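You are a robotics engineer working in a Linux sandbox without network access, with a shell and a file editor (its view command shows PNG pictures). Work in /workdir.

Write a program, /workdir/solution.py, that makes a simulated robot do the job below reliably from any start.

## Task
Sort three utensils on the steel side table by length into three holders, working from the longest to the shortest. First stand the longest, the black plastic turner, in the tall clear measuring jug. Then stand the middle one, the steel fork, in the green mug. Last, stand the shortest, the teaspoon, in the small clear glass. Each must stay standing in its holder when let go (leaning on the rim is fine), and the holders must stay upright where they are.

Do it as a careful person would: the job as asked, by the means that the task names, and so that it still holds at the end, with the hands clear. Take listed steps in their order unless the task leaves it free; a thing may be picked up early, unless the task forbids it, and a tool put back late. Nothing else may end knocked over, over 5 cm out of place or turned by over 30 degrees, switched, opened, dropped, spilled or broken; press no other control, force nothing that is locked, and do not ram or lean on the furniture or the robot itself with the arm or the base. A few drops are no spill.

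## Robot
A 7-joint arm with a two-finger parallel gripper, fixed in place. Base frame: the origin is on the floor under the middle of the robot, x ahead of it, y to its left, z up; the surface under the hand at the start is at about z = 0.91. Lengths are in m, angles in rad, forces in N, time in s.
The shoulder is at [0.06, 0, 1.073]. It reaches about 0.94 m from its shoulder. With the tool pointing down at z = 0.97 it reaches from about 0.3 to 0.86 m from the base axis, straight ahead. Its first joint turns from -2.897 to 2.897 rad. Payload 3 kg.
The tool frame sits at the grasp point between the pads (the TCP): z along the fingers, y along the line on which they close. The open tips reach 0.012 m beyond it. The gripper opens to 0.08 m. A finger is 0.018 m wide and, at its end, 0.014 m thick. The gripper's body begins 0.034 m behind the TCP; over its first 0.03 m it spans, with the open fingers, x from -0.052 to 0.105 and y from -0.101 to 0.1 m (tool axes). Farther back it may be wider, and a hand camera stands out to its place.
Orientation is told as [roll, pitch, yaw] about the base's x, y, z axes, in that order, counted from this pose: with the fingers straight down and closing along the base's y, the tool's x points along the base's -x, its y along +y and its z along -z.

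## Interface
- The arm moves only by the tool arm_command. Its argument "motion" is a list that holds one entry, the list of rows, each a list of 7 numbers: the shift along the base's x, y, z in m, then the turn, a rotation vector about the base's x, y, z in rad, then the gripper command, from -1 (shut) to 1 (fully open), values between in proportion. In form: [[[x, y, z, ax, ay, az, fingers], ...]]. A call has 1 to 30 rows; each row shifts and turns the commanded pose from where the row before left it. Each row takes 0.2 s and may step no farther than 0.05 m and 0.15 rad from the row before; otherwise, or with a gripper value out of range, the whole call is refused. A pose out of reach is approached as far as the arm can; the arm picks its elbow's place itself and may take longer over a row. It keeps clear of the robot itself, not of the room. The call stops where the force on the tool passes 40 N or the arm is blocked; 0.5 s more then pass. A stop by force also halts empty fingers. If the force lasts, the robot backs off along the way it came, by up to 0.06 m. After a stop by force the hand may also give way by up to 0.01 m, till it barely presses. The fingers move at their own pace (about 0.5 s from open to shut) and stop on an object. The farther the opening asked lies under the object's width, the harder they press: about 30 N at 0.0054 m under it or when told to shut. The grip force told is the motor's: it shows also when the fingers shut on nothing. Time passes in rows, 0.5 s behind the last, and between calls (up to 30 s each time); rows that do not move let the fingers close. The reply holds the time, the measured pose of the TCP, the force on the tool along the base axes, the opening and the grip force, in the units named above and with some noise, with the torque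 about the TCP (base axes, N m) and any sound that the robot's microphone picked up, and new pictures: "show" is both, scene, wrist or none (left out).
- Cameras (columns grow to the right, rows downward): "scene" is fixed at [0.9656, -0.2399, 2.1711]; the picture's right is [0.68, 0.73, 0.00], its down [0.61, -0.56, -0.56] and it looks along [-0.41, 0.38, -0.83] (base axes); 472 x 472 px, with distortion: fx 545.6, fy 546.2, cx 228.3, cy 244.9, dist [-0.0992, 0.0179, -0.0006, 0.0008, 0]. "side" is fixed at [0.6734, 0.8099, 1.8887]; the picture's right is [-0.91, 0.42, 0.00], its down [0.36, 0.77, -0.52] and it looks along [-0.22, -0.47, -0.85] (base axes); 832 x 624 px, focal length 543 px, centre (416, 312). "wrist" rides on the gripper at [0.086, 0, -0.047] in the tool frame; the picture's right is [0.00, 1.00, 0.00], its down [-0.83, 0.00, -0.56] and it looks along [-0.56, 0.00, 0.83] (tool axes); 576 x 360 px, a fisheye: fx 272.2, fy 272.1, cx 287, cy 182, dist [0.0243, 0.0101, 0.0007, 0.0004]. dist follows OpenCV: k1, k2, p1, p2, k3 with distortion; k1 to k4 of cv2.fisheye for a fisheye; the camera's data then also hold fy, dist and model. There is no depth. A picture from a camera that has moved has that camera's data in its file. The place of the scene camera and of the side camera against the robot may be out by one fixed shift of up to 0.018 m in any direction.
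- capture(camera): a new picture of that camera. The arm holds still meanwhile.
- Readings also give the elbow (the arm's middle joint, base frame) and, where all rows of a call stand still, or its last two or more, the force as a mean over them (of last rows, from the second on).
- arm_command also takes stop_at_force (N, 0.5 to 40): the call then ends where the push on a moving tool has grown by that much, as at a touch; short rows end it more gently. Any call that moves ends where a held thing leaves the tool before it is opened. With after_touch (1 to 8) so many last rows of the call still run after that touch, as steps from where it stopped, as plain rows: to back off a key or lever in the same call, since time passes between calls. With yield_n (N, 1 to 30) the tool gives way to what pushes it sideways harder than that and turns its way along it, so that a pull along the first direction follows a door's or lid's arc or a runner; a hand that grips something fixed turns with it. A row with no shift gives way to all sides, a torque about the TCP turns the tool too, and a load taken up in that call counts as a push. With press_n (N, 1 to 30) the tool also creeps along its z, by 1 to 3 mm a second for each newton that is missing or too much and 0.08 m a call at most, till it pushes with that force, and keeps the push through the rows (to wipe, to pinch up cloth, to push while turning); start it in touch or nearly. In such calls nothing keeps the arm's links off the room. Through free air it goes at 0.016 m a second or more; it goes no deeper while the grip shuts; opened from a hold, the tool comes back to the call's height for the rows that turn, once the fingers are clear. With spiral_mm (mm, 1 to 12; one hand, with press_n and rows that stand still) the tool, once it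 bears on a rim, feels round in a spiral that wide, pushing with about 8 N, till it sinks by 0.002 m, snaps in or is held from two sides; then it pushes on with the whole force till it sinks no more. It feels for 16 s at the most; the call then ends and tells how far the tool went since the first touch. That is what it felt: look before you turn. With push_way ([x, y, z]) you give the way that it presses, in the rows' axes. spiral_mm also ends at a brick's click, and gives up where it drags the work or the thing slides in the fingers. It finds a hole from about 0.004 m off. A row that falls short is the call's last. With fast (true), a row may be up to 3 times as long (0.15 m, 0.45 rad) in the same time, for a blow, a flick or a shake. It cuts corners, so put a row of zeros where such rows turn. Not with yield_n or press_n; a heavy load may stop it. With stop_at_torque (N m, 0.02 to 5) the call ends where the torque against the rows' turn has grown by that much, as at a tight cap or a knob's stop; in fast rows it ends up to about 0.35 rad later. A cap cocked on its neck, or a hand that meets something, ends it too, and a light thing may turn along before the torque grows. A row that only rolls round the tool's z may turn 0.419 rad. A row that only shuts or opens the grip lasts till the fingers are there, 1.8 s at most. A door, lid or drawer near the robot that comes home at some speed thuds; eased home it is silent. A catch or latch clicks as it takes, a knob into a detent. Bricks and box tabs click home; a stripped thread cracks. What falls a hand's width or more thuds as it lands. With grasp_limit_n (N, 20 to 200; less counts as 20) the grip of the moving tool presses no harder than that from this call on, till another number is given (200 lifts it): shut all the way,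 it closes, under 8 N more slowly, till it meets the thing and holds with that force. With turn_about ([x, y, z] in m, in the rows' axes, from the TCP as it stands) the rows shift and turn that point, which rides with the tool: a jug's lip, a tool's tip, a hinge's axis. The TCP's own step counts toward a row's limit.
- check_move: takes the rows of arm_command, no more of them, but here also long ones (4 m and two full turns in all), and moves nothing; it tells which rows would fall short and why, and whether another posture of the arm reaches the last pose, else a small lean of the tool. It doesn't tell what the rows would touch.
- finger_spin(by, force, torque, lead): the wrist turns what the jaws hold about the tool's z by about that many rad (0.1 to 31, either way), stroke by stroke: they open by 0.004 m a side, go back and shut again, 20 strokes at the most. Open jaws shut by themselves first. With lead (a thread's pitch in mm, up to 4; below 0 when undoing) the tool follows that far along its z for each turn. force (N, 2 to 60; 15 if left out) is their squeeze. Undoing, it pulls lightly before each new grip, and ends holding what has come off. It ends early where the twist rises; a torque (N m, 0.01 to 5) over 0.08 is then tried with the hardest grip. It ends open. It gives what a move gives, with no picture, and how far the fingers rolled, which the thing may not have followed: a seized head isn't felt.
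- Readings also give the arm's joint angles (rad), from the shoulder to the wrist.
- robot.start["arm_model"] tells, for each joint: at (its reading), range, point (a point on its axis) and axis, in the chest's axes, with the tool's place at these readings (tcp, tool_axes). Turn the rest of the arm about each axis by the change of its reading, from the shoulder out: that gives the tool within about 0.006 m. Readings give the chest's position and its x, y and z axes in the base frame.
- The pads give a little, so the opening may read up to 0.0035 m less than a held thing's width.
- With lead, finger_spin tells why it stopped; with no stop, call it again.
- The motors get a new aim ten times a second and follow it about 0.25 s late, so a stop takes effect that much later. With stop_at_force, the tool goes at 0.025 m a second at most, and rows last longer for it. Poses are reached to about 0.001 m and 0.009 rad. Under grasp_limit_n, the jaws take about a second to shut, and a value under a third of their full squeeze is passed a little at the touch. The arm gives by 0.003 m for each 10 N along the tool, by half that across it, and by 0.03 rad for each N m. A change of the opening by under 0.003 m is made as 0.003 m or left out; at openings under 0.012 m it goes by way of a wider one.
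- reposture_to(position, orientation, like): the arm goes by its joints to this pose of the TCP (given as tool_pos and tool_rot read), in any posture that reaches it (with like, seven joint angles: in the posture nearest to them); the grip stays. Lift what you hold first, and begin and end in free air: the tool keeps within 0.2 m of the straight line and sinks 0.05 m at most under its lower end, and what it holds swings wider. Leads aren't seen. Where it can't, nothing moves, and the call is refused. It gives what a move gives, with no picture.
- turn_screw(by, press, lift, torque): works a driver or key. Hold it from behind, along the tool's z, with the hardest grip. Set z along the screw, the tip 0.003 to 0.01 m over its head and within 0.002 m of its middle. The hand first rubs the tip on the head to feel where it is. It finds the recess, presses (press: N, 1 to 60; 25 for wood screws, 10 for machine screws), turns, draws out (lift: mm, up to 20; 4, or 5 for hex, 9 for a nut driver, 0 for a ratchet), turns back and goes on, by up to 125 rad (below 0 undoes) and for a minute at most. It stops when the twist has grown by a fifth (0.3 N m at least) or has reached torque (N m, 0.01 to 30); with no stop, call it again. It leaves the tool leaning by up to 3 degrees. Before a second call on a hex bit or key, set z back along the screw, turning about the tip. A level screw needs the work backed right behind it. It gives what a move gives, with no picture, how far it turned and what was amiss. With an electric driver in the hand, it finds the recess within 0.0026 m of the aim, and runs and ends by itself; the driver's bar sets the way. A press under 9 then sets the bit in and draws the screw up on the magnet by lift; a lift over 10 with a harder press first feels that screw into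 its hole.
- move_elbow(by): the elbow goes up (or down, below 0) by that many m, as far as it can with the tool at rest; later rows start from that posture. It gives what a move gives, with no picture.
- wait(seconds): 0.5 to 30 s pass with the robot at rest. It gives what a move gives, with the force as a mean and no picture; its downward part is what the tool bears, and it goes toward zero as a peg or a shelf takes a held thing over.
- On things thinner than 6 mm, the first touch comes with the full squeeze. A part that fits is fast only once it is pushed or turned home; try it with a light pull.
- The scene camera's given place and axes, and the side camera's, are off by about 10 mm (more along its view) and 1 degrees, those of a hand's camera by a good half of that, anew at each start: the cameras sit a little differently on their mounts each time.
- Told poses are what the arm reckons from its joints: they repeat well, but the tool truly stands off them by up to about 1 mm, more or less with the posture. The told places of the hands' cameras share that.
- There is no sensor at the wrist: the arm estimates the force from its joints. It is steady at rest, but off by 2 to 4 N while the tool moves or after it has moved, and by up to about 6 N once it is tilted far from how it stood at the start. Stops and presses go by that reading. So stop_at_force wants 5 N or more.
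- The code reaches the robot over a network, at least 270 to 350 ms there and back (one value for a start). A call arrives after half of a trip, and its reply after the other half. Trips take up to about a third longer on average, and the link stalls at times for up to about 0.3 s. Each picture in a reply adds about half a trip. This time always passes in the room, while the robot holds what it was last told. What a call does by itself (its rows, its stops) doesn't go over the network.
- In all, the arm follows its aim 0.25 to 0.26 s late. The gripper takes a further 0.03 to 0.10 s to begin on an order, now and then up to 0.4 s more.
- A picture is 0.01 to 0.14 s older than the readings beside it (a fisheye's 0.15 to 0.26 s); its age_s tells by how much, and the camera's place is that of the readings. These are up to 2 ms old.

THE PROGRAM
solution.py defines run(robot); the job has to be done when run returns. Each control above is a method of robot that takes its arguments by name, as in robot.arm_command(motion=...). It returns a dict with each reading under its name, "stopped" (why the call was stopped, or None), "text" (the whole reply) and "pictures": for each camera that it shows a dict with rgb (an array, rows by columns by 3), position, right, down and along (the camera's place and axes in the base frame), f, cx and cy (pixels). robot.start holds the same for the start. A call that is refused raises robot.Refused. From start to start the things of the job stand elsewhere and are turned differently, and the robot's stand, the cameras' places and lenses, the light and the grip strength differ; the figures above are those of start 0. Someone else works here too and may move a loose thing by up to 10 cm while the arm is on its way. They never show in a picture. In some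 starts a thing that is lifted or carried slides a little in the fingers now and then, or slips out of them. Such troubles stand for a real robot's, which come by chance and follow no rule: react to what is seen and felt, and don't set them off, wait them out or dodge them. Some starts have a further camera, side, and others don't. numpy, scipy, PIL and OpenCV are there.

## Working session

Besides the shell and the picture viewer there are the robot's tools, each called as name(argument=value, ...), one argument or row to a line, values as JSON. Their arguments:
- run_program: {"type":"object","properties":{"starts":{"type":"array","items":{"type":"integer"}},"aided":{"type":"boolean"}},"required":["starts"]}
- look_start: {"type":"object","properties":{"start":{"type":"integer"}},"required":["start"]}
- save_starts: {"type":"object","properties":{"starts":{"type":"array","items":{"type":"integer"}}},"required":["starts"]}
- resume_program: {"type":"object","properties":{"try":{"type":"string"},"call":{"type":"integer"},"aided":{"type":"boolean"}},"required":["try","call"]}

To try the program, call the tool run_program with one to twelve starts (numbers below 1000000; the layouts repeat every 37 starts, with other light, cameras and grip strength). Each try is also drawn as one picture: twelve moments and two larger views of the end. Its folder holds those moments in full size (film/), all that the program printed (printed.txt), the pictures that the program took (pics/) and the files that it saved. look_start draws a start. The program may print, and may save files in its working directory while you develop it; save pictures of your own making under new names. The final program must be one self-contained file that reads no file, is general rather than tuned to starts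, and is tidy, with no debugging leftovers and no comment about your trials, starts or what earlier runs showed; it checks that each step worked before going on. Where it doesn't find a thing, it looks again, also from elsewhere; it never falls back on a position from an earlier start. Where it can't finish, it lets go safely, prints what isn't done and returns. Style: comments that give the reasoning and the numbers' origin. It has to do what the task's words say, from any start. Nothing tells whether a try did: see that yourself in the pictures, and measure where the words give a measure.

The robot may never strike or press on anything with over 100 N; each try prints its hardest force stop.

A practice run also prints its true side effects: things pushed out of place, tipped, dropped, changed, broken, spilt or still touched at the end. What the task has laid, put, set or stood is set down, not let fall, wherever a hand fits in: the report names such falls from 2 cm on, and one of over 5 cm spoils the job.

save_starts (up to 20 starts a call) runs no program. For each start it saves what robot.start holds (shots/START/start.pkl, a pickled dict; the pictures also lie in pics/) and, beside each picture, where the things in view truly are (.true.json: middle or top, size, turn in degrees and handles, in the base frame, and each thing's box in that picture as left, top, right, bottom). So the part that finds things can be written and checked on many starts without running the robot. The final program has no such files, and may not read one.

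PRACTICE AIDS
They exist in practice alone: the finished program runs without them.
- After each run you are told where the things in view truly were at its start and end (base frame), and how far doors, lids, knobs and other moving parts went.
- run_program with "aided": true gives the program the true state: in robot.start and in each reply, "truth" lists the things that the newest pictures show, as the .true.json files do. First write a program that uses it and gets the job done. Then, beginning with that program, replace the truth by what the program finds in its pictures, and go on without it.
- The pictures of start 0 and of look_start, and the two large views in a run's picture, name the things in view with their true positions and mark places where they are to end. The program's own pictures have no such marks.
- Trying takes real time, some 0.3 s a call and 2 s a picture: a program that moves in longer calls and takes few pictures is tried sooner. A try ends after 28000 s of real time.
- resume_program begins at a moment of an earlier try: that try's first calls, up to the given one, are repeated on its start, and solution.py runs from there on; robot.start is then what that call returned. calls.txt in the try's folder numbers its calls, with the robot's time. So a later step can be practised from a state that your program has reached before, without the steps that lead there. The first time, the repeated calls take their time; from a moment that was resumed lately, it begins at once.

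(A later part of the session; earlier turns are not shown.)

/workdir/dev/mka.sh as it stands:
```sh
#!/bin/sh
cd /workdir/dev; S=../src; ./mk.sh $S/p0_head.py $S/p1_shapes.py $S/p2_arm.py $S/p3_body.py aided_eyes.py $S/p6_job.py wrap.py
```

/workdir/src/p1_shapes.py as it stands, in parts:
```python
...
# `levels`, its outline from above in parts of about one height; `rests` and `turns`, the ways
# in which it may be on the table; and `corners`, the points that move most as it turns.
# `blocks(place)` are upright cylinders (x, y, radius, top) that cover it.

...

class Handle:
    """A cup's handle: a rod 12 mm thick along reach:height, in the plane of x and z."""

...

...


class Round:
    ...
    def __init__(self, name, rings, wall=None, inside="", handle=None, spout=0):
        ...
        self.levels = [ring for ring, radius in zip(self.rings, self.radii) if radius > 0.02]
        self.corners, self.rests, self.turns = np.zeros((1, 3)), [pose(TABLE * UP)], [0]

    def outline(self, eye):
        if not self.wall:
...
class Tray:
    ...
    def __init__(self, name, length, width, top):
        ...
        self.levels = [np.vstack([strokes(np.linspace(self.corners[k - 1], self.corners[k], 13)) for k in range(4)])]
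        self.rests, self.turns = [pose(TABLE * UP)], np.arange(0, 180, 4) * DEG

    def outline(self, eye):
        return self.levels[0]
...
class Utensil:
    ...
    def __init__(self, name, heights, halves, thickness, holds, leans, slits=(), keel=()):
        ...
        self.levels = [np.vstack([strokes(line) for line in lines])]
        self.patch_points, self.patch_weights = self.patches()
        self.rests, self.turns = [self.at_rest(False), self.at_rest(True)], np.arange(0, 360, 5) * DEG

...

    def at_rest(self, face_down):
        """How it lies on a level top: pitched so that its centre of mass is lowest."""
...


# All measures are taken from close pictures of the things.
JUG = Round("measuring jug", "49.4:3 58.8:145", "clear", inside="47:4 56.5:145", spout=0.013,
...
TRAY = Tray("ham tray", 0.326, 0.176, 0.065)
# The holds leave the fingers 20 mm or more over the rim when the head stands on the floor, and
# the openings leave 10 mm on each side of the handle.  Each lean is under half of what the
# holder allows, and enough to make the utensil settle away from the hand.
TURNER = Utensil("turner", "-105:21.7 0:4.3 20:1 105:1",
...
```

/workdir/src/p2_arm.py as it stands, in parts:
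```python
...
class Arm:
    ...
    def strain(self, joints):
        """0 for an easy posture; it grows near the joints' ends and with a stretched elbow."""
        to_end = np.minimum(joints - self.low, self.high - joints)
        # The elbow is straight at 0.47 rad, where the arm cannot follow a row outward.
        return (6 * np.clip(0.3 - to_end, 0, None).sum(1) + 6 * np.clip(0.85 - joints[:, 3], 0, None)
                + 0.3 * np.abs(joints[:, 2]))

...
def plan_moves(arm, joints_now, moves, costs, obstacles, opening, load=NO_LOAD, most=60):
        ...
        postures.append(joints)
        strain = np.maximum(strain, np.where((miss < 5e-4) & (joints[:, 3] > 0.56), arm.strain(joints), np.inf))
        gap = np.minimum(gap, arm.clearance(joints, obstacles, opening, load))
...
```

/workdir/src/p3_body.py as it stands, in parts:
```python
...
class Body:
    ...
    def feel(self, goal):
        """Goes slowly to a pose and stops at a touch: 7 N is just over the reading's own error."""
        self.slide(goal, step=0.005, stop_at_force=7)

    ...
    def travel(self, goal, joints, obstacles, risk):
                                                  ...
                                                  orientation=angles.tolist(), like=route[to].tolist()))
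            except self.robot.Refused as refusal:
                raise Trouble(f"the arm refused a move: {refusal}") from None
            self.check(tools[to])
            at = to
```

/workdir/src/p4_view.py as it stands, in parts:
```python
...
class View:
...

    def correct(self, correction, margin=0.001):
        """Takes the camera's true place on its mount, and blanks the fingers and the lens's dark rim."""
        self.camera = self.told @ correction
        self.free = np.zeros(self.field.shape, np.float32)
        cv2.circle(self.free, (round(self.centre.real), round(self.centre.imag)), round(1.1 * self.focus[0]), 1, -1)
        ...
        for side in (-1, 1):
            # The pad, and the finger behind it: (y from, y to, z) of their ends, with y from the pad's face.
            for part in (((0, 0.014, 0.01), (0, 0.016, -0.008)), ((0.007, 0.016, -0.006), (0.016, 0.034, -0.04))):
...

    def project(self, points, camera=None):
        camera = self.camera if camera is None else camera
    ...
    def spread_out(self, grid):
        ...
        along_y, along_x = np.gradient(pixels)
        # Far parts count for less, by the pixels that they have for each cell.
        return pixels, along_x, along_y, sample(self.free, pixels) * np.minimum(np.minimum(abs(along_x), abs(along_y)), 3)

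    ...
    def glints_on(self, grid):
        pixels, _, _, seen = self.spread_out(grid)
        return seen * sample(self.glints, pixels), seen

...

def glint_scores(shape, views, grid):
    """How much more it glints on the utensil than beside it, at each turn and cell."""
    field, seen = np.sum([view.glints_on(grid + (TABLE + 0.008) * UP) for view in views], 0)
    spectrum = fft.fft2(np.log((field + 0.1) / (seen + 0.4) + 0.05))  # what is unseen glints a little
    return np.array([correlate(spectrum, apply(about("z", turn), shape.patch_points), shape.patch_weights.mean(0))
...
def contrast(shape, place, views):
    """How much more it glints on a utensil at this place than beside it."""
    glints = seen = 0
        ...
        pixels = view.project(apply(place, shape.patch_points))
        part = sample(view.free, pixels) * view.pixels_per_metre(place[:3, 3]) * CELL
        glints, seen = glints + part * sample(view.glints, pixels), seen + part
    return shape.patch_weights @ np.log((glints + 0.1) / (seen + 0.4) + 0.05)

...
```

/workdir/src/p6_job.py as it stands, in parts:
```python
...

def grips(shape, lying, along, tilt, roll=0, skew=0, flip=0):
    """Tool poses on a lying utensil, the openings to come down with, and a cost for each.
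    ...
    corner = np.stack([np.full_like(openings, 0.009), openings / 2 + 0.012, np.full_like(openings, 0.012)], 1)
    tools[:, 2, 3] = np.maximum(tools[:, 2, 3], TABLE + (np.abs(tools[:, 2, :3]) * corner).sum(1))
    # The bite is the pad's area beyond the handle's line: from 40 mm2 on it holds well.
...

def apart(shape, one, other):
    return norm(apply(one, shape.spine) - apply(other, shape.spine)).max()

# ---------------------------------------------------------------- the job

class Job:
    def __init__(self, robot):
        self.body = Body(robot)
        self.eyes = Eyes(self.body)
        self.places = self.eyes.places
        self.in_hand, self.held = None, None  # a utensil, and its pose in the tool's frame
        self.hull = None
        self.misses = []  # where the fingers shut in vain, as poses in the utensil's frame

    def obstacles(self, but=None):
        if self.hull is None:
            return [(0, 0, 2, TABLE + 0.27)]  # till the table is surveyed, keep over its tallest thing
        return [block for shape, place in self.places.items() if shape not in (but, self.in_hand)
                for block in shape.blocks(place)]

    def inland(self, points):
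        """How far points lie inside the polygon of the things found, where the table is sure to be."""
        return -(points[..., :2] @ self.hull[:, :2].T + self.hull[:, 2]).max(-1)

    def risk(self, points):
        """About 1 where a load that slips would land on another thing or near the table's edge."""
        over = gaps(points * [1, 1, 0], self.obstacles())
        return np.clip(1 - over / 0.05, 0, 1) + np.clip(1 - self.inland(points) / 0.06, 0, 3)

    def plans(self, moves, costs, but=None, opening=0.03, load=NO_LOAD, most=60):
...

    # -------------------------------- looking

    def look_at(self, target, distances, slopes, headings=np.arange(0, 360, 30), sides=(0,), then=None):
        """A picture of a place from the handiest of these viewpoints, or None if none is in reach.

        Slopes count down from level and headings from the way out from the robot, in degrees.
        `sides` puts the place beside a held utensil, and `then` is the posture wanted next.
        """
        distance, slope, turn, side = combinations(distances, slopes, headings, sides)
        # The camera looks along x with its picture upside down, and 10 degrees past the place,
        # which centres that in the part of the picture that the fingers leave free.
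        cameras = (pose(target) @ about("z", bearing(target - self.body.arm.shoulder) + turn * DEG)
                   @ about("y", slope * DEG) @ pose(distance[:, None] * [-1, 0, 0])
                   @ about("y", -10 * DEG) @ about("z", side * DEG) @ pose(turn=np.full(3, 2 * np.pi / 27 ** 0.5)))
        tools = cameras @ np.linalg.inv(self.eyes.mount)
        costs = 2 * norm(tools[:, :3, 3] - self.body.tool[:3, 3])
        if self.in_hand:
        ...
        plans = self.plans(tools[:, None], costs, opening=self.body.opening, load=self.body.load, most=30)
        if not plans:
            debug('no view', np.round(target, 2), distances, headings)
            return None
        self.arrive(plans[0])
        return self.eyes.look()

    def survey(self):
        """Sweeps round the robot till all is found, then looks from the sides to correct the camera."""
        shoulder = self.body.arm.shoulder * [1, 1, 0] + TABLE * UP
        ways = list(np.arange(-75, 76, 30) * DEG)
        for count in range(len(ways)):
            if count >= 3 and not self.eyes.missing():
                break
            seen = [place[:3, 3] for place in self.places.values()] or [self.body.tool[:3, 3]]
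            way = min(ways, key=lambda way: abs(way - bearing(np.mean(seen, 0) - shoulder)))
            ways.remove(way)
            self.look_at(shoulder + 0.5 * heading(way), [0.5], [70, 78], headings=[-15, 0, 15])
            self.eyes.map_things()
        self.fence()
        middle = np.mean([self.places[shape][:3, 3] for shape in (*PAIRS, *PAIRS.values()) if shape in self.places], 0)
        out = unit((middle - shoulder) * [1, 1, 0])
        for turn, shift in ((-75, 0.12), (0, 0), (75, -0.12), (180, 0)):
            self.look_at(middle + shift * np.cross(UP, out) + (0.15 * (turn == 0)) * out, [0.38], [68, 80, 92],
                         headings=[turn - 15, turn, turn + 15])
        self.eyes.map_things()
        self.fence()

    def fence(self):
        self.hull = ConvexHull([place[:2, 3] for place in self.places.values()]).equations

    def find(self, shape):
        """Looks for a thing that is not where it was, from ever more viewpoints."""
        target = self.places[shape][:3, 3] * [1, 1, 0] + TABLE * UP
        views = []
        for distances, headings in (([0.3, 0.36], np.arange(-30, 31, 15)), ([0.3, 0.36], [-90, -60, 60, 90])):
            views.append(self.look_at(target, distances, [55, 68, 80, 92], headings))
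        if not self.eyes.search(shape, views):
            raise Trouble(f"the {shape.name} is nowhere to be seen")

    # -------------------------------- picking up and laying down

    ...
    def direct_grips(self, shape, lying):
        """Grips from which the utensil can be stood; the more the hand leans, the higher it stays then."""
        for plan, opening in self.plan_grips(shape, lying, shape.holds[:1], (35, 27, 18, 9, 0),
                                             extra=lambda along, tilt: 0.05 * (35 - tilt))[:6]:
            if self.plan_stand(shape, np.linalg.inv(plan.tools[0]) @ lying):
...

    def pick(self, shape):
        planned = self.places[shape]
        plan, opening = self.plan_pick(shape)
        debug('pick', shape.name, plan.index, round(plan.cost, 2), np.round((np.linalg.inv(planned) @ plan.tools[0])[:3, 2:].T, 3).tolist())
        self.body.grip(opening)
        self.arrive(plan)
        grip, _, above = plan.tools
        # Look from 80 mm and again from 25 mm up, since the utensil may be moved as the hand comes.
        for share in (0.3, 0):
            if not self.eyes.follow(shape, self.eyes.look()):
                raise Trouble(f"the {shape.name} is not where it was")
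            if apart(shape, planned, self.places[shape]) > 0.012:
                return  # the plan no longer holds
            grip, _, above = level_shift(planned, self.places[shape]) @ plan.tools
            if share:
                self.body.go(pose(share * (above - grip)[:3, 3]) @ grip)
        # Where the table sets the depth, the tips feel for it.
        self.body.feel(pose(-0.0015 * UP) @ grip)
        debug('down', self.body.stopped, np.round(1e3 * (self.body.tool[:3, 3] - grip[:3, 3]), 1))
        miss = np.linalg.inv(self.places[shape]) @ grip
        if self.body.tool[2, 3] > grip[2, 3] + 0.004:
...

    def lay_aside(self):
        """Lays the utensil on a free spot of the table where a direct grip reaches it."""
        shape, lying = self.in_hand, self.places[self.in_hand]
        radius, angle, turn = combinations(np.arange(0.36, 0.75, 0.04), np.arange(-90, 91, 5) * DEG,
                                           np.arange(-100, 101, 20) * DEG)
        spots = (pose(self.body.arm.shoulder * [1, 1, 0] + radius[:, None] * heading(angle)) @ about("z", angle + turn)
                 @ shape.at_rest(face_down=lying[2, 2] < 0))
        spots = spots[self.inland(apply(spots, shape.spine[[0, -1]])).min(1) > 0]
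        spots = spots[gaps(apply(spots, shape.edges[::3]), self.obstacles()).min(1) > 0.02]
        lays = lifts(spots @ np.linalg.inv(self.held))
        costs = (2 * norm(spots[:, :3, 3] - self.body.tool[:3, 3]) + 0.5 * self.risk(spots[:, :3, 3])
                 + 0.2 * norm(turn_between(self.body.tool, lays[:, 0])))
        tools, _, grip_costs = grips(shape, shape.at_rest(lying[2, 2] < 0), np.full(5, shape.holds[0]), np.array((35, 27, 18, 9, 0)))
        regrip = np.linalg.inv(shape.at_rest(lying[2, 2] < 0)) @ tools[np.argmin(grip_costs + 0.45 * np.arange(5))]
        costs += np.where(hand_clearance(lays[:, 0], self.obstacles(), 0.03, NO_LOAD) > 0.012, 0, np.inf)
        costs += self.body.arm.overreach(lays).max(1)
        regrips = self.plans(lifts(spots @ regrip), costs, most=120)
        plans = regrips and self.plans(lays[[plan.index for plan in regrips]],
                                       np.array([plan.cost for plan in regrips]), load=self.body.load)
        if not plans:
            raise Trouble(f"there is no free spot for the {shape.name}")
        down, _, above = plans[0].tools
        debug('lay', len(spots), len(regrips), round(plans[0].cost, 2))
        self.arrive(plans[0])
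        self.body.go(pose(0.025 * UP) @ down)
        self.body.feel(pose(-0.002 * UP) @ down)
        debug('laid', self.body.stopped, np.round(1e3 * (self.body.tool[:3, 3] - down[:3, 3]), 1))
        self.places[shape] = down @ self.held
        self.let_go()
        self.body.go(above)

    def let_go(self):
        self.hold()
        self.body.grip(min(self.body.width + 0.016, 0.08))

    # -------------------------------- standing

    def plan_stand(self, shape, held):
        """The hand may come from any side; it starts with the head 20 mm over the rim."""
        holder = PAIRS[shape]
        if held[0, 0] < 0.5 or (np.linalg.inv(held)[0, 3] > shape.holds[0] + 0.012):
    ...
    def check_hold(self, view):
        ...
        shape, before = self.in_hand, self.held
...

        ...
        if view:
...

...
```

View /workdir/dev/a.png

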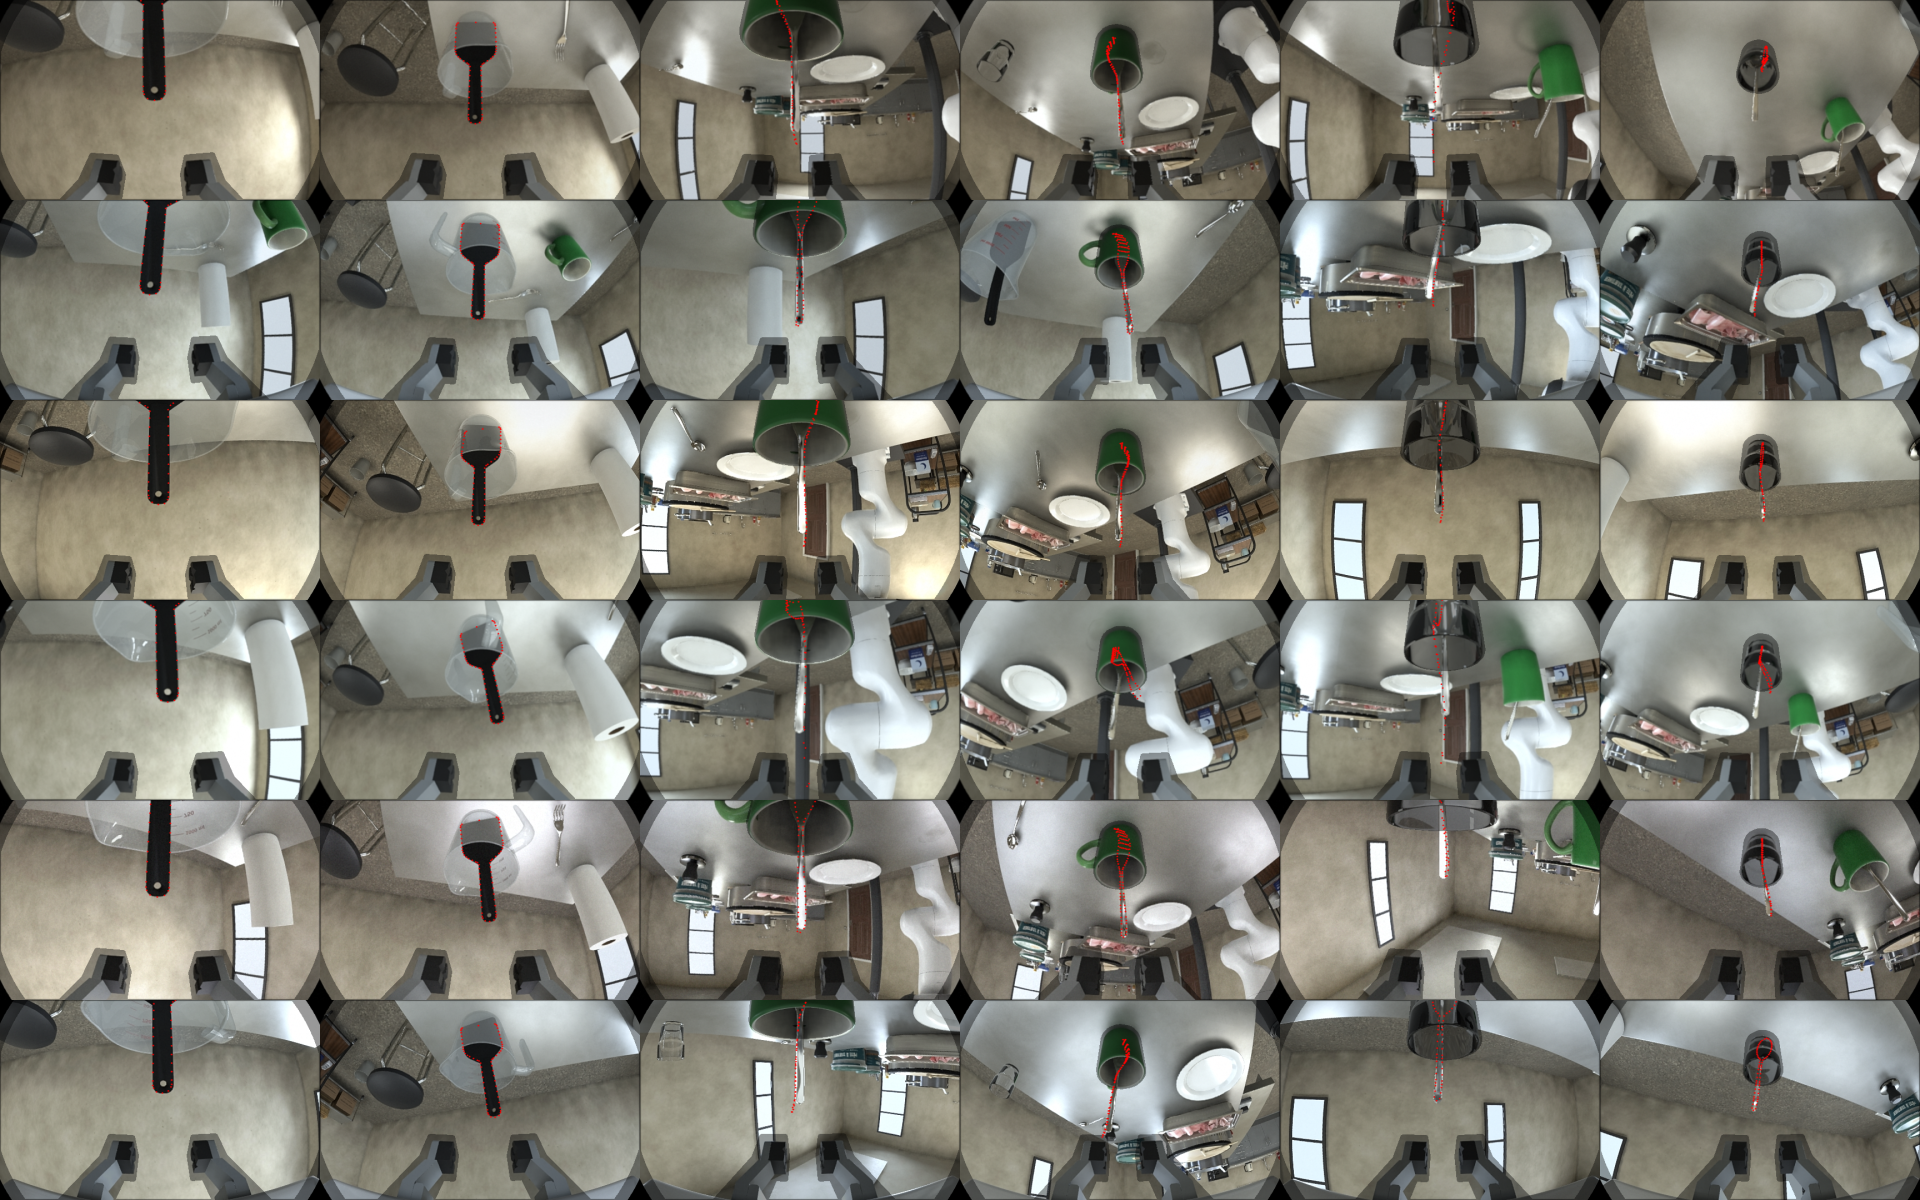

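```bash
cd /workdir/src; python - <<'E'
s=open('p1_shapes.py').read()
s=s.replace('''# in which it may be on the table; and `corners`, the points that move most as it turns.
# `blocks(place)` are upright cylinders (x, y, radius, top) that cover it.''','''# in which it may be on the table; `corners`, the points that move most as it turns; and
# `solids`, the points of its convex parts.  `blocks(place)` are upright cylinders
# (x, y, radius, top) that cover it.''')
s=s.replace('''        self.corners, self.rests, self.turns = np.zeros((1, 3)), [pose(TABLE * UP)], [0]
''','''        self.corners, self.rests, self.turns = np.zeros((1, 3)), [pose(TABLE * UP)], [0]
        self.solids = [footed(np.vstack(self.rings)[:, 0])] + ([handle.line] if handle else [])
''')
s=s.replace('''        self.rests, self.turns = [pose(TABLE * UP)], np.arange(0, 180, 4) * DEG
''','''        self.rests, self.turns = [pose(TABLE * UP)], np.arange(0, 180, 4) * DEG
        self.solids = [footed(self.levels[0][:, 0])]
''')
s=s.replace('''class Handle:''','''def footed(points):
    """These points, and those on the table under them."""
    return np.vstack([points, points * [1, 1, 0]])


class Handle:''')
s=s.replace('''        self.patch_points, self.patch_weights''','''        self.solids = [self.edges.reshape(2, -1, 3)[:, k:k + 6].reshape(-1, 3) for k in range(0, 40, 5)]
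        self.patch_points, self.patch_weights''')
s=s.replace('''    def at_rest(self, face_down):''','''    def leaning_in(self, holder):
        """Poses in a holder's frame with the head on its floor and the handle on its rim."""
        (floor_radius, rim_radius), (floor, rim) = holder.inside
        way, spin, off = combinations(np.arange(0, 360, 15) * DEG, np.array([-40, 0, 40, 140, 180, 220]) * DEG,
                                      np.array([-0.8, -0.4, 0, 0.4]) * floor_radius)
        shaft = self.tip - self.point(self.tip[0] - (rim - floor))
        upright = about("y", np.pi / 2 + np.arctan2(shaft[2], shaft[0])) @ pose(-self.tip)
        return (about("z", way) @ pose(np.outer(off, [1, 0, 0]) + floor * UP)
                @ about("y", np.arctan2(rim_radius - 0.004 - off, rim - floor)) @ about("z", spin) @ upright)

    def at_rest(self, face_down):''')
s=s.replace('''# The holds leave the fingers 20 mm or more over the rim when the head stands on the floor, and
# the openings leave 10 mm on each side of the handle.  Each lean is under half of what the
# holder allows, and enough to make the utensil settle away from the hand.''','''# The first hold leaves the fingers 15 mm or more over the rim when the head stands on the floor.
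# The first lean is enough to make the utensil settle away from the hand; the second, which is
# still within what the holder allows, lifts the hand over things nearby.''')
s+='''

def apart(shape, one, others):
    """How far the shape's ends lie from each other in two poses."""
    return norm(apply(one, shape.corners) - apply(others, shape.corners)).max(-1)
'''
open('p1_shapes.py','w').write(s)

s=open('p4_view.py').read()
s=s.replace('''    def correct(self, correction, margin=0.001):
        """Takes the camera's true place on its mount, and blanks the fingers and the lens's dark rim."""
        self.camera = self.told @ correction
''','''    def correct(self, correction):
        """Takes the camera's true place on its mount, and blanks the fingers and the lens's dark rim."""
        self.camera, self.blurred = self.told @ correction, {}
''')
a=s.index("            # The pad, and the finger behind it"); b=s.index("    def project(")
s=s[:a]+'''            # The pad and the finger behind it, by their ends: from y to y off the pad's face, at z.
            for part in (((-0.001, 0.015, 0.011), (-0.001, 0.017, -0.009)), ((0.006, 0.017, -0.007), (0.015, 0.035, -0.04))):
                self.blank(apply(self.tool, np.array([(x, side * (self.width / 2 + y), z) for *ys, z in part
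                                                      for y in ys for x in (-0.011, 0.011)])))

    def blank(self, points):
        """Blanks the convex body between these points, as far as it is in front of the lens."""
        pixels = self.project(points[unit(points - self.camera[:3, 3]) @ self.camera[:3, 2] > 0.2])
        if len(pixels):
            hull = cv2.convexHull(np.int32(np.round(layers(pixels))))
            cv2.fillConvexPoly(self.free, hull, 0)
            cv2.polylines(self.free, [hull], True, 0, thickness=5)  # an edge is about that many pixels wide

    def without(self, places):
        """The same picture with these things blanked, so that they are not taken for others."""
        view = copy.copy(self)
        view.free, view.blurred = self.free.copy(), {}
        for shape, place in places.items():
            for solid in shape.solids:
                view.blank(apply(place, solid))
        return view

'''+s[b:]
s=s.replace('''    return shape.patch_weights @ np.log((glints + 0.1) / (seen + 0.4) + 0.05)''','''    return shape.patch_weights @ glint_level(glints, seen)''')
s=s.replace("fft.fft2(np.log((field + 0.1) / (seen + 0.4) + 0.05))  # what is unseen glints a little","fft.fft2(glint_level(field, seen))")
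s=s.replace('''def glint_scores(''','''def glint_level(glints, seen):
    """The mean over the views, as a logarithm: steel on a calm top then beats clutter among clutter."""
    return np.log((glints + 0.1) / (seen + 0.4) + 0.05)  # what is unseen counts as glinting by a quarter


def glint_scores(''')
s=s.replace('''    """How much more it glints on a utensil at this place than beside it."""''','''    """For each of a utensil's parts, how much more it glints on that part than beside it."""''')
s=s.replace('''sample(view.free, pixels) * view.pixels_per_metre(place[:3, 3]) * CELL''','''sample(view.free, pixels) * (view.pixels_per_metre(place[:3, 3]) * CELL) ** 2''')
s=s.replace('''        # Far parts count for less, by the pixels that they have for each cell.
        return pixels, along_x, along_y, sample(self.free, pixels) * np.minimum(np.minimum(abs(along_x), abs(along_y)), 3)''','''        # Far parts count for less, by the pixels that they have for each cell.
        return pixels, along_x, along_y, sample(self.free, pixels) * np.minimum(np.minimum(abs(along_x), abs(along_y)), 5)''')
s=s.replace('''        return seen * sample(self.glints, pixels), seen''','''        return seen ** 2 * sample(self.glints, pixels), seen ** 2''')
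open('p4_view.py','w').write(s)

s=open('p2_arm.py').read()
s=s.replace('''        # The elbow is straight at 0.47 rad, where the arm cannot follow a row outward.
        return (6 * np.clip(0.3 - to_end, 0, None).sum(1) + 6 * np.clip(0.85 - joints[:, 3], 0, None)
                + 0.3 * np.abs(joints[:, 2]))''','''        # The elbow is straight at 0.47 rad, where the arm cannot follow a row outward, and the
        # wrist at 0, where its two rolls line up and would have to spin.
        short = np.column_stack([0.3 - to_end, 0.85 - joints[:, 3], 0.45 - joints[:, 5], np.abs(joints[:, 4]) - 2.2])
        return np.where((joints[:, 3] > 0.56) & (joints[:, 5] > 0.15),
                        6 * np.clip(short, 0, None).sum(1) + 0.3 * np.abs(joints[:, 2]), np.inf)''')
s=s.replace('''it grows near the joints' ends and with a stretched elbow.''','''it grows near the joints' ends and with a straight elbow or wrist.''')
s=s.replace("np.where((miss < 5e-4) & (joints[:, 3] > 0.56), arm.strain(joints), np.inf)","np.where(miss < 5e-4, arm.strain(joints), np.inf)")
open('p2_arm.py','w').write(s)

s=open('p3_body.py').read()
s=s.replace('''            except self.robot.Refused as refusal:
                raise Trouble(f"the arm refused a move: {refusal}") from None
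''','''            except self.robot.Refused:
                debug('refused')
                self.slide(tools[to])  # a hop is short enough to be made by rows as well
''')
s=s.replace("self.slide(goal, step=0.005, stop_at_force=7)","self.slide(goal, step=0.004, stop_at_force=7)")
open('p3_body.py','w').write(s)
E
cat > p5_eyes.py <<'E'


# ---------------------------------------------------------------- knowing where things are

# An outline on its thing agrees by 0.45 (steel, clear plastic) to 0.85 (black on white); fitted
# to a bare top or to a speckled floor it agrees by about 0.15.
CHANCE, PLAUSIBLE = 0.15, 0.35


def likeness(shape, place, views):
    """The outline's agreement and its length in view; for steel, glints count for half."""
    share, length = agreement(shape, place, views)
    if shape in STEEL:
        parts = contrast(shape, place, views)
        share = (share + 0.5 * parts.mean() + 0.2 * parts.min()) / 2
    return share, length


def merit(shape, place, views):
    """Ranks matches by their excess over chance, weighed by how much of them was in view."""
    share, length = likeness(shape, place, views)
    return (share - CHANCE) * length ** 0.25


def on_table(shape, doubt):
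    """The spread of a fit in which a thing only shifts and turns on the table."""
    return doubt, doubt, 0, 0, 0, 10 * doubt * (len(shape.turns) > 1)


class Eyes:
    """Takes pictures with the hand's camera and keeps the things' places."""

    def __init__(self, body):
        self.body, self.places, self.correction = body, {}, np.eye(4)
        self.first = self.view_of(body.robot.start)
        self.mount = np.linalg.inv(body.tool) @ self.first.camera
        shoulder = body.arm.shoulder[:2]
        self.reach = shoulder - (0.3, 1), shoulder + 1.05  # corners of all that the arm can touch in front

    def view_of(self, reply):
        return View(reply["pictures"]["wrist"], self.body.tool, self.body.width, self.correction)

    def look(self):
        return self.view_of(self.body.robot.capture(camera="wrist"))

    def masked(self, views, *kept):
        others = {shape: place for shape, place in self.places.items() if shape not in kept}
        return [view.without(others) for view in views]

    def views_for(self, shape, views):
        """The views with all else blanked, but for the dish where this thing may lie on it."""
        on_dish = shape is TURNER or (shape in STEEL and shape in self.places and DISH in self.places
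                                      and norm((self.places[shape] - self.places[DISH])[:2, 3]) < 0.2)
        return self.masked(views, shape, DISH if on_dish else None)

    # -------------------------------- the first map

    def anchor(self, views):
        """Finds the two plainest outlines in spite of the mount's error, and corrects that by them."""
        self.places.clear()
        for shape in (MUG, DISH):
            self.places[shape] = candidates(shape, views, *self.reach, 1, slack=0.009)[0] @ shape.rests[0]
        self.calibrate(views, 0.008, 0.001)
        for shape in (MUG, DISH):
            debug('anchor', shape.name, np.round(agreement(shape, self.places[shape], views), 2))
            if agreement(shape, self.places[shape], views)[0] < PLAUSIBLE:
                del self.places[shape]

    def calibrate(self, views, *doubts):
        for doubt in doubts:
            rounds = {shape: place for shape, place in self.places.items() if isinstance(shape, Round)}
            self.correction, places = calibrate(rounds, views, self.correction, doubt)
            self.places.update(places)
            for view in views:
                view.correct(self.correction)

    def turn_handle(self, shape, views):
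        """Turns a cup till its handle lies on edges."""
        if getattr(shape, "handle", None):
            places = self.places[shape] @ about("z", np.arange(0, 360, 3) * DEG)
            self.places[shape] = max(places, key=lambda place: sum(
                view.overlap(shape.handle, place[None], 0.002)[0] for view in views))

    # -------------------------------- things on the table

    def matches(self, shape, views, corners, count):
        """The best few places between two corners, roughly fitted, the best first."""
        places = [fit(shape, spot @ shape.rests[0], on_table(shape, 0.004), views, rounds=4)
                  for spot in candidates(shape, views, *corners, count)]
        return sorted(places, key=lambda place: -merit(shape, place, views))

    def search(self, shape, views, corners):
        """The likeliest place between two corners, and how well it looks like the thing."""
        views = self.views_for(shape, views)
        tries = [(fit(shape, place @ np.linalg.inv(shape.rests[0]) @ rest, on_table(shape, 0.003), views), rest)
                 for place in self.matches(shape, views, corners, 6)[:2] for rest in shape.rests]
        # From above, face down looks much like face up, in which utensils settle far more often.
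        place, _ = max(tries, key=lambda one: merit(shape, one[0], views) * (1 if one[1][2, 2] > 0 else 0.9))
        debug('search', shape.name, np.round(place[:2, 3], 3), np.round(likeness(shape, place, views), 2), [round(merit(shape, one[0], views), 2).item() for one in tries])
        return place, likeness(shape, place, views)[0]

    def follow(self, shape, view):
        """Refits a thing near its known place; tells whether the picture shows it there."""
        views = self.views_for(shape, [view])
        place = fit(shape, self.places[shape], on_table(shape, 0.005), views)
        share, length = agreement(shape, place, views)
        debug('follow', shape.name, round(share, 2), round(likeness(shape, place, views)[0], 2), round(length), round(1e3 * apart(shape, place, self.places[shape]), 1))
        if share < PLAUSIBLE or likeness(shape, place, views)[0] < 0.28 or length < 120:
            return False
        if shape in PAIRS:
            # Pushed along its length, a utensil still covers a part of its old outline.
            for rival in self.matches(shape, views, (place[:2, 3] - 0.13, place[:2, 3] + 0.13), 3):
                if apart(shape, place, rival) > 0.025 and merit(shape, rival, views) > 1.1 * merit(shape, place, views):
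                    debug('rival', round(merit(shape, rival, views), 2), round(merit(shape, place, views), 2))
                    return False
        self.places[shape] = place
        return True

    def gone(self, holder, view):
        """Whether a picture that ought to show a holder at its place plainly does not."""
        views = self.views_for(holder, [view])
        share, length = agreement(holder, fit(holder, self.places[holder], (0.002, 0.002, 0.002, 0, 0, 0), views), views)
        debug('gone?', holder.name, round(share, 2), round(length))
        return length > 150 and share < 0.25

    # -------------------------------- utensils off the table

    def in_hand(self, shape, held, view):
        """A utensil's pose in the tool's frame, which is `held` unless the picture tells otherwise.

        One picture shows a swing between the pads mostly as a change in size, so a new pose is
        taken only where it fits clearly better than the old one does within the camera's errors.
        """
        pads = view.tool @ pose(turn=turn_between(np.eye(4), held))

        def tried(swing, spread):
            place = fit(shape, pads @ about("y", swing * DEG) @ np.linalg.inv(pads) @ view.tool @ held, spread, [view], pads)
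            return agreement(shape, place, [view])[0] - 0.002 * abs(swing), place

        kept, _ = tried(0, (0.001, 0.001, 0.0015, 0.1, 0.012, 0.01))
        best, place = max((tried(swing, (0.005, 0.001, 0.002, 0.1, 0.05, 0.01)) for swing in (0, -8, 8, -16, 16, -26, 26)),
                          key=lambda one: one[0])
        debug('hand', round(kept, 2), round(best, 2), round(1e3 * apart(shape, place, view.tool @ held)))
        return np.linalg.inv(view.tool) @ place if best > max(kept + 0.08, PLAUSIBLE) else held

    def stands(self, shape, views):
        """Whether these views, taken from different sides, show the utensil standing in its holder."""
        holder = PAIRS[shape]
        views = self.masked(views, shape, *([holder] if holder.wall == "clear" else []))
        guesses = self.places[holder] @ shape.leaning_in(holder)

        def evidence(on_edges, in_view):
            # No view counts for more than 200 pixels of outline, so that all have to agree.
            return ((on_edges / (in_view + 20) - CHANCE) * np.sqrt(np.minimum(in_view, 200))).sum(0)

        scores, tries = evidence(*np.swapaxes([view.overlap(shape, guesses, 0.002) for view in views], 0, 1)), []
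        for _ in range(5):
            guess = guesses[scores.argmax()]
            scores[apart(shape, guess, guesses) < 0.015] = -np.inf
            place = fit(shape, guess, (0.003, 0.003, 0.003, 0.25, 0.04, 0.04), views, guess)
            share, length = np.transpose([agreement(shape, place, [view]) for view in views])
            tries.append((evidence(share * (length + 20), length), place))
        best, place = max(tries, key=lambda one: one[0])
        debug('stands', shape.name, round(best, 1), np.round([agreement(shape, place, [view]) for view in views], 2).tolist())
        # That is a plausible match over 130 pixels in each of two views.
        if best > 4.5:
            self.places[shape] = place
        return best > 4.5
E
python - <<'E'
s=open('/workdir/src/p6_job.py').read()
a=s.index('def apart('); head=s[:a].rstrip('\n')+'\n'
head=head.replace('''    tools[:, 2, 3] = np.maximum(tools[:, 2, 3], TABLE + (np.abs(tools[:, 2, :3]) * corner).sum(1))''','''    # The tips' lowest corner stops 0.7 mm over the table, which is the arm's own precision.
    tools[:, 2, 3] = np.maximum(tools[:, 2, 3], TABLE + 0.0007 + (np.abs(tools[:, 2, :3]) * corner).sum(1))''')
def part(a,b): return s[s.index(a):s.index(b)]
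open('/workdir/src/p6_job.py','w').write(head+'''

# ---------------------------------------------------------------- the job

ALL_ROUND = np.arange(0, 360, 30)


class Job:
    def __init__(self, robot):
        self.body = Body(robot)
        self.eyes = Eyes(self.body)
        self.places = self.eyes.places
        self.in_hand, self.held = None, None  # a utensil, and its pose in the tool's frame
        self.lost, self.done = set(), set()   # things to be looked for; utensils seen standing
        self.hull = None
        self.misses = []  # where the fingers shut in vain, as poses in the utensil's frame

    def obstacles(self, but=None):
        if self.hull is None:
            return [(0, 0, 2, TABLE + 0.27)]  # till the table is surveyed, keep over its tallest thing
        # A holder that has left its place may be up to 0.1 m from it.
        return [(x, y, radius + 0.1 * (shape in self.lost and shape not in PAIRS), top)
                for shape, place in self.places.items() if shape not in (but, self.in_hand)
                for x, y, radius, top in shape.blocks(place)]

'''+part('    def inland(','    # -------------------------------- looking')+'''    # -------------------------------- looking

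    def look(self):
        if self.in_hand:
            self.places[self.in_hand] = self.body.tool @ self.held
        return self.eyes.look()

    def look_at(self, target, distances, slopes, headings=ALL_ROUND, then=None):
        """Pictures of a place, one from the handiest of these viewpoints or none if none is in reach.

        Slopes count down from level and headings from the way out from the robot, in degrees.
        `then` is the tool's pose that is wanted next.
        """
        # A held utensil hides the picture's middle, so the place is then put beside it.
        distance, slope, turn, side = combinations(distances, slopes, headings, (-22, 22) if self.in_hand else (0,))
'''+part('        # The camera looks along x with','        if not plans:\n            debug(\'no view\'')+'''        if not plans:
            debug('no view', np.round(target, 2), distances, headings)
            return []
        self.arrive(plans[0])
        return [self.look()]

    def sweep(self, bearings, radius=0.5):
        """Pictures of all that lies in front of the robot, beginning at the end nearest to the hand."""
        foot = self.body.arm.shoulder * [1, 1, 0] + TABLE * UP
        ways = sorted(np.multiply(bearings, DEG), reverse=bearing(self.body.tool[:3, 3] - foot) > 0)
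        return [view for way in ways for view in self.look_at(foot + radius * heading(way), [0.5], [70, 78], [-15, 0, 15])]

    def look_across(self):
        """Pictures of the holders and the dish from three more sides: they tell the mount's error from their places."""
        middle = np.mean([self.places[shape][:3, 3] for shape in (DISH, *PAIRS.values()) if shape in self.places], 0)
        left = np.cross(UP, unit((middle - self.body.arm.shoulder) * [1, 1, 0]))
        return [view for turn, shift in ((-75, 0.1), (75, -0.1), (180, 0))
                for view in self.look_at(middle + shift * left, [0.38], [68, 80, 92], [turn - 15, turn, turn + 15])]

    def survey(self):
        """Maps the table.  A second sweep, farther out and between the first one's stops, follows at need."""
        views, bulky = [self.eyes.first], (MUG, DISH, JUG, GLASS, ROLL, TRAY, PAD)
        for bearings, radius in (((-70, -35, 0, 35, 70), 0.5), ((-55, -18, 18, 55, 90), 0.62)):
            views += self.sweep(bearings, radius)
            self.eyes.anchor(views)
            for shape in bulky:
                if shape not in self.places:
                    place, share = self.eyes.search(shape, views, self.eyes.reach)
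                    if share > PLAUSIBLE:
                        self.places[shape] = place
            if len(self.places) == len(bulky):
                break
        for holder in PAIRS.values():
            if holder not in self.places:
                raise Trouble(f"the {holder.name} is nowhere to be seen")
        views += self.look_across()
        self.eyes.calibrate(views, 0.005, 0.001, 0)
        for holder in PAIRS.values():
            self.eyes.turn_handle(holder, views)
        self.fence()
        for shape in PAIRS:
            self.find(shape, views)
        self.fence()

    def fence(self):
        self.hull = ConvexHull([place[:2, 3] for place in self.places.values()]).equations

    def find(self, shape, views=()):
        """Looks for a thing on the table, and takes a match only once a close look has borne it out.

        Without views it looks round the thing's last place first, and then all over the table.
        """
        middles = np.array([place[:2, 3] for place in self.places.values()])
        everywhere = corners = middles.min(0) - 0.25, middles.max(0) + 0.25
        last, views = self.places.get(shape), list(views)
        if not views:
            corners = last[:2, 3] - 0.25, last[:2, 3] + 0.25
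            for headings in ((-30, -15, 0, 15, 30), (-90, -60, 60, 90)):
                views += self.look_at(last[:3, 3] * [1, 1, 0] + TABLE * UP, [0.32, 0.4], [55, 68, 80, 92], headings)
        for attempt in range(5):
            if attempt == 2 or not views:
                views, corners = views + self.sweep((-35, 0, 35, 70), 0.6), everywhere
            place, _ = self.eyes.search(shape, views, corners)
            close = self.look_at(place[:3, 3], [0.25, 0.3], [50, 65, 80], ALL_ROUND[attempt % 2::2])
            views += close
            # The close look corrects a thing that was taken end for end, or face down.
            self.places[shape], _ = self.eyes.search(shape, views, (place[:2, 3] - 0.13, place[:2, 3] + 0.13))
            if self.eyes.follow(shape, views[-1]):
                self.eyes.turn_handle(shape, views)
                self.lost.discard(shape)
                return
            self.places.pop(shape)
            self.places.update({} if last is None else {shape: last})
        raise Trouble(f"the {shape.name} is nowhere to be seen")

    def seen_standing(self, shape):
        """Looks at the utensil's holder from two sides."""
        holder = PAIRS[shape]
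        rim, views = self.places[holder][:3, 3] + holder.top * UP, []
        headings = ALL_ROUND
        for _ in range(2):
            views += self.look_at(rim, [0.22, 0.28], [35, 50, 65], headings)
            taken = bearing(rim - (self.body.tool @ self.eyes.mount)[:3, 3]) - bearing(rim - self.body.arm.shoulder)
            headings = ALL_ROUND[np.abs(np.sin(ALL_ROUND * DEG - taken)) > 0.6]
        return bool(views) and self.eyes.stands(shape, views)

    def seek(self, shape):
        """Finds out where a thing has ended up: a utensil may be in its holder or on the table."""
        if (shape in PAIRS and norm((self.places[shape] - self.places[PAIRS[shape]])[:2, 3]) < 0.15
                and self.seen_standing(shape)):
            self.lost.discard(shape)
            self.done.add(shape)
        else:
            self.find(shape)

'''+part('    # -------------------------------- picking up','    def pick(')+'''    def pick(self, shape):
        planned = self.places[shape]
        plan, opening = self.plan_pick(shape)
        debug('pick', shape.name, plan.index, round(plan.cost, 2), np.round((np.linalg.inv(planned) @ plan.tools[0])[:3, 2:].T, 3).tolist())
        self.body.grip(opening)
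        self.arrive(plan)
        # Look from 80 mm and again from 25 mm up, since the utensil may be moved as the hand comes.
        for share in (0.3, 0):
            if not self.eyes.follow(shape, self.look()):
                raise Trouble(f"the {shape.name} is not where it was")
            grip, _, above = level_shift(planned, self.places[shape]) @ plan.tools
            if apart(shape, planned, self.places[shape]) > 0.012:
                return  # the plan's clearances no longer hold, so a new one is due
            if share:
                self.body.go(pose(share * (above - grip)[:3, 3]) @ grip)
        self.body.feel(grip)
        debug('down', self.body.stopped, np.round(1e3 * (self.body.tool[:3, 3] - grip[:3, 3]), 1))
'''+part('        miss = np.linalg.inv(self.places[shape]) @ grip','    def lay_aside(')+'''    def lay_aside(self):
        """Lays the utensil on a free spot of the table where a direct grip reaches it."""
        shape = self.in_hand
        rest = shape.at_rest(face_down=self.held[2, 2] > 0)
        radius, angle, turn = combinations(np.arange(0.36, 0.75, 0.04), np.arange(-90, 91, 5) * DEG,
                                           np.arange(-100, 101, 20) * DEG)
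        spots = pose(self.body.arm.shoulder * [1, 1, 0] + radius[:, None] * heading(angle)) @ about("z", angle + turn) @ rest
        spots = spots[self.inland(apply(spots, shape.corners)).min(1) > 0]
        spots = spots[gaps(apply(spots, shape.edges[::3]), self.obstacles()).min(1) > 0.02]
        lays = lifts(spots @ np.linalg.inv(self.held))
        costs = (2 * norm(spots[:, :3, 3] - self.body.tool[:3, 3]) + 0.5 * self.risk(spots[:, :3, 3])
                 + 0.2 * norm(turn_between(self.body.tool, lays[:, 0])) + self.body.arm.overreach(lays).max(1))
        costs += np.where(hand_clearance(lays[:, 0], self.obstacles(), 0.03, NO_LOAD) > 0.012, 0, np.inf)
        tools, _, grip_costs = grips(shape, rest, shape.holds[0], DIRECT_TILTS)
        regrip = np.linalg.inv(rest) @ tools[np.argmin(grip_costs + tilt_cost(DIRECT_TILTS))]
        regrips = self.plans(lifts(spots @ regrip), costs, most=120)
        plans = regrips and self.plans(lays[[plan.index for plan in regrips]],
                                       np.array([plan.cost for plan in regrips]), load=self.body.load)
        if not plans:
            raise Trouble(f"there is no free spot for the {shape.name}")
        down, _, above = plans[0].tools
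        debug('lay', len(spots), len(regrips), round(plans[0].cost, 2))
        self.arrive(plans[0])
        self.body.go(pose(0.025 * UP) @ down)
        self.body.feel(down)
        debug('laid', self.body.stopped, np.round(1e3 * (self.body.tool[:3, 3] - down[:3, 3]), 1))
        if not self.body.gripping():
            raise Trouble(f"the {shape.name} slipped out of the fingers")
        self.let_go()
        self.places[shape] = down @ np.linalg.inv(lays[0, 0]) @ spots[0]
        self.body.go(above)

    def let_go(self):
        """Opens by 8 mm a side, which frees the handle and keeps the fingers off things nearby."""
        if self.in_hand:
            self.places[self.in_hand] = self.body.tool @ self.held
        self.hold()
        self.body.grip(min(self.body.width + 0.016, 0.08))

'''+part('    # -------------------------------- standing','    def stand(')+'''    def stand(self, plan):
        shape, holder = self.in_hand, PAIRS[self.in_hand]
        # From over the holder the camera does not see it, so it is checked on the way there.
        for view in self.look_at(self.places[holder][:3, 3] + holder.top / 2 * UP, [0.22, 0.29], [40, 55],
                                 np.arange(0, 360, 20), then=plan.tools[-1]):
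            self.check_hold(view)
            if not self.eyes.follow(holder, view):
                raise Trouble(f"the {holder.name} is not where it was")
        for _ in range(3):
            plan = self.plan_stand(shape, self.held)
            if not plan:
                return
            debug('stand', shape.name, plan.index, round(plan.cost, 2))
            self.arrive(plan)
            if self.check_hold(self.look()) < 0.004:
                break
        down, halfway, above = plan.tools
        try:
            # The last aim is 1 mm too deep; a harder push would swing the utensil in the fingers.
            for goal, short in ((halfway, 0.005), (pose(-0.001 * UP) @ down, 0.015)):
                self.body.feel(goal)
                debug('in', self.body.stopped, np.round(1e3 * (self.body.tool[:3, 3] - goal[:3, 3]), 1), self.body.width)
                if not self.body.gripping():
                    raise Trouble(f"the {shape.name} slipped out of the fingers")
                if self.body.tool[2, 3] > goal[2, 3] + short:
                    raise Trouble(f"the {shape.name} met something over the {holder.name}'s floor")
                if self.eyes.gone(holder, self.look()):
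                    raise Trouble(f"the {holder.name} is not where it was")
        except Trouble:
            if self.body.gripping():
                self.body.slide(above)
            raise
        self.let_go()
        self.lost.add(shape)
        # Up and back along the fingers is away from the handle, which leans the other way.
        self.body.go(pose(0.07 * unit(UP - down[:3, 2])) @ self.body.tool)

    # -------------------------------- the steps in turn

    def step(self, shape):
        if self.lost:
            self.seek(next(iter(self.lost)))
        elif not self.in_hand:
            self.pick(shape)
        elif plan := self.plan_stand(shape, self.held):
            self.stand(plan)
        else:
            self.lay_aside()

    def back_off(self, shape):
        """After trouble: gets clear, and doubts the place of the thing that was next to be reached."""
        if self.body.gripping():
            self.lost.add(PAIRS[shape])
        else:
            self.let_go()
            self.lost.add(shape)
        if self.body.arm.clearance(self.body.joints[None], self.obstacles(), self.body.opening, self.body.load)[0] < 0.04:
            self.body.slide(pose(0.05 * unit(UP - self.body.tool[:3, 2])) @ self.body.tool)

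    def sort(self, shape):
        """Steps on till the utensil is seen standing; a regrip takes 5 steps, and each mishap about 3 more."""
        self.misses = []
        for _ in range(24):
            try:
                self.step(shape)
            except Trouble as trouble:
                print(f"{shape.name}: {trouble}")
                self.back_off(shape)
            if shape in self.done:
                return
        raise Trouble(f"the {shape.name} could not be stood in the {PAIRS[shape].name}")

    def withdraw(self):
        """Puts down what is still held, and lifts the hand clear of everything."""
        try:
            if self.body.gripping():
                self.lost.clear()
                self.lay_aside()
        except Trouble:
            # With no free spot, it is set down on whatever lies under it.
            self.body.feel(pose((TABLE - self.body.tool[2, 3]) * UP) @ self.body.tool)
            self.let_go()
        self.body.slide(pose(max(0, TABLE + 0.3 - self.body.tool[2, 3]) * UP) @ self.body.tool)


def run(robot):
    job = Job(robot)
    try:
        job.survey()
        for shape in PAIRS:
            job.sort(shape)
    except (Trouble, robot.Refused) as trouble:
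        print(f"Stopping: {trouble}")
    job.withdraw()
    for shape, holder in PAIRS.items():
        print(f"The {shape.name} stands in the {holder.name}." if shape in job.done
              else f"Not done: the {shape.name} was not seen standing in the {holder.name}.")
''')
s=open('/workdir/src/p6_job.py').read()
s=s.replace('''def grips(shape''','''DIRECT_TILTS = np.array([35, 27, 18, 9, 0])  # beyond 35 degrees the hand's side box meets the table


def tilt_cost(tilt):
    """The more the hand leans as it grips, the higher it stays as it stands the utensil."""
    return 0.05 * (35 - tilt)


def grips(shape''',1)
s=s.replace('''        """Grips from which the utensil can be stood; the more the hand leans, the higher it stays then."""
        for plan, opening in self.plan_grips(shape, lying, shape.holds[:1], (35, 27, 18, 9, 0),
                                             extra=lambda along, tilt: 0.05 * (35 - tilt))[:6]:''','''        """The best grip from which the utensil can be stood, or None."""
        for plan, opening in self.plan_grips(shape, lying, shape.holds[:1], DIRECT_TILTS,
                                             extra=lambda along, tilt: tilt_cost(tilt))[:6]:''')
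s=s.replace('''        self.let_go()
        self.places[shape] = down @ np.linalg.inv(lays[0, 0]) @ spots[0]
''','''        spot = down @ self.held
        self.let_go()
        self.places[shape] = spot
''')
s=s.replace('''        held = self.eyes.in_hand(shape, before, view)
        self.hold(shape, held)
        return apart(shape, before, held)''','''        self.hold(shape, self.eyes.in_hand(shape, before, view))
        self.places[shape] = view.tool @ self.held
        return apart(shape, before, self.held)''')
open('/workdir/src/p6_job.py','w').write(s)
E
cd ../dev; cat > mku.sh <<'E'
#!/bin/sh
cd /workdir/dev; S=../src; ./mk.sh $S/p0_head.py $S/p1_shapes.py $S/p2_arm.py $S/p3_body.py $S/p4_view.py $S/p5_eyes.py $S/p6_job.py wrap.py
E
chmod +x mku.sh; python - <<'E'
s=open('wrap.py').read(); s=s[:s.index('    try:\n        b=Body')]; open('wrap.py','w').write(s)
E
./mku.sh; python -c "
exec(open('/workdir/solution.py').read()); print('ok')"; python -m pyflakes /workdir/solution.py 2>&1 | head
```

```text
ok
python3.13: No module named pyflakes
```

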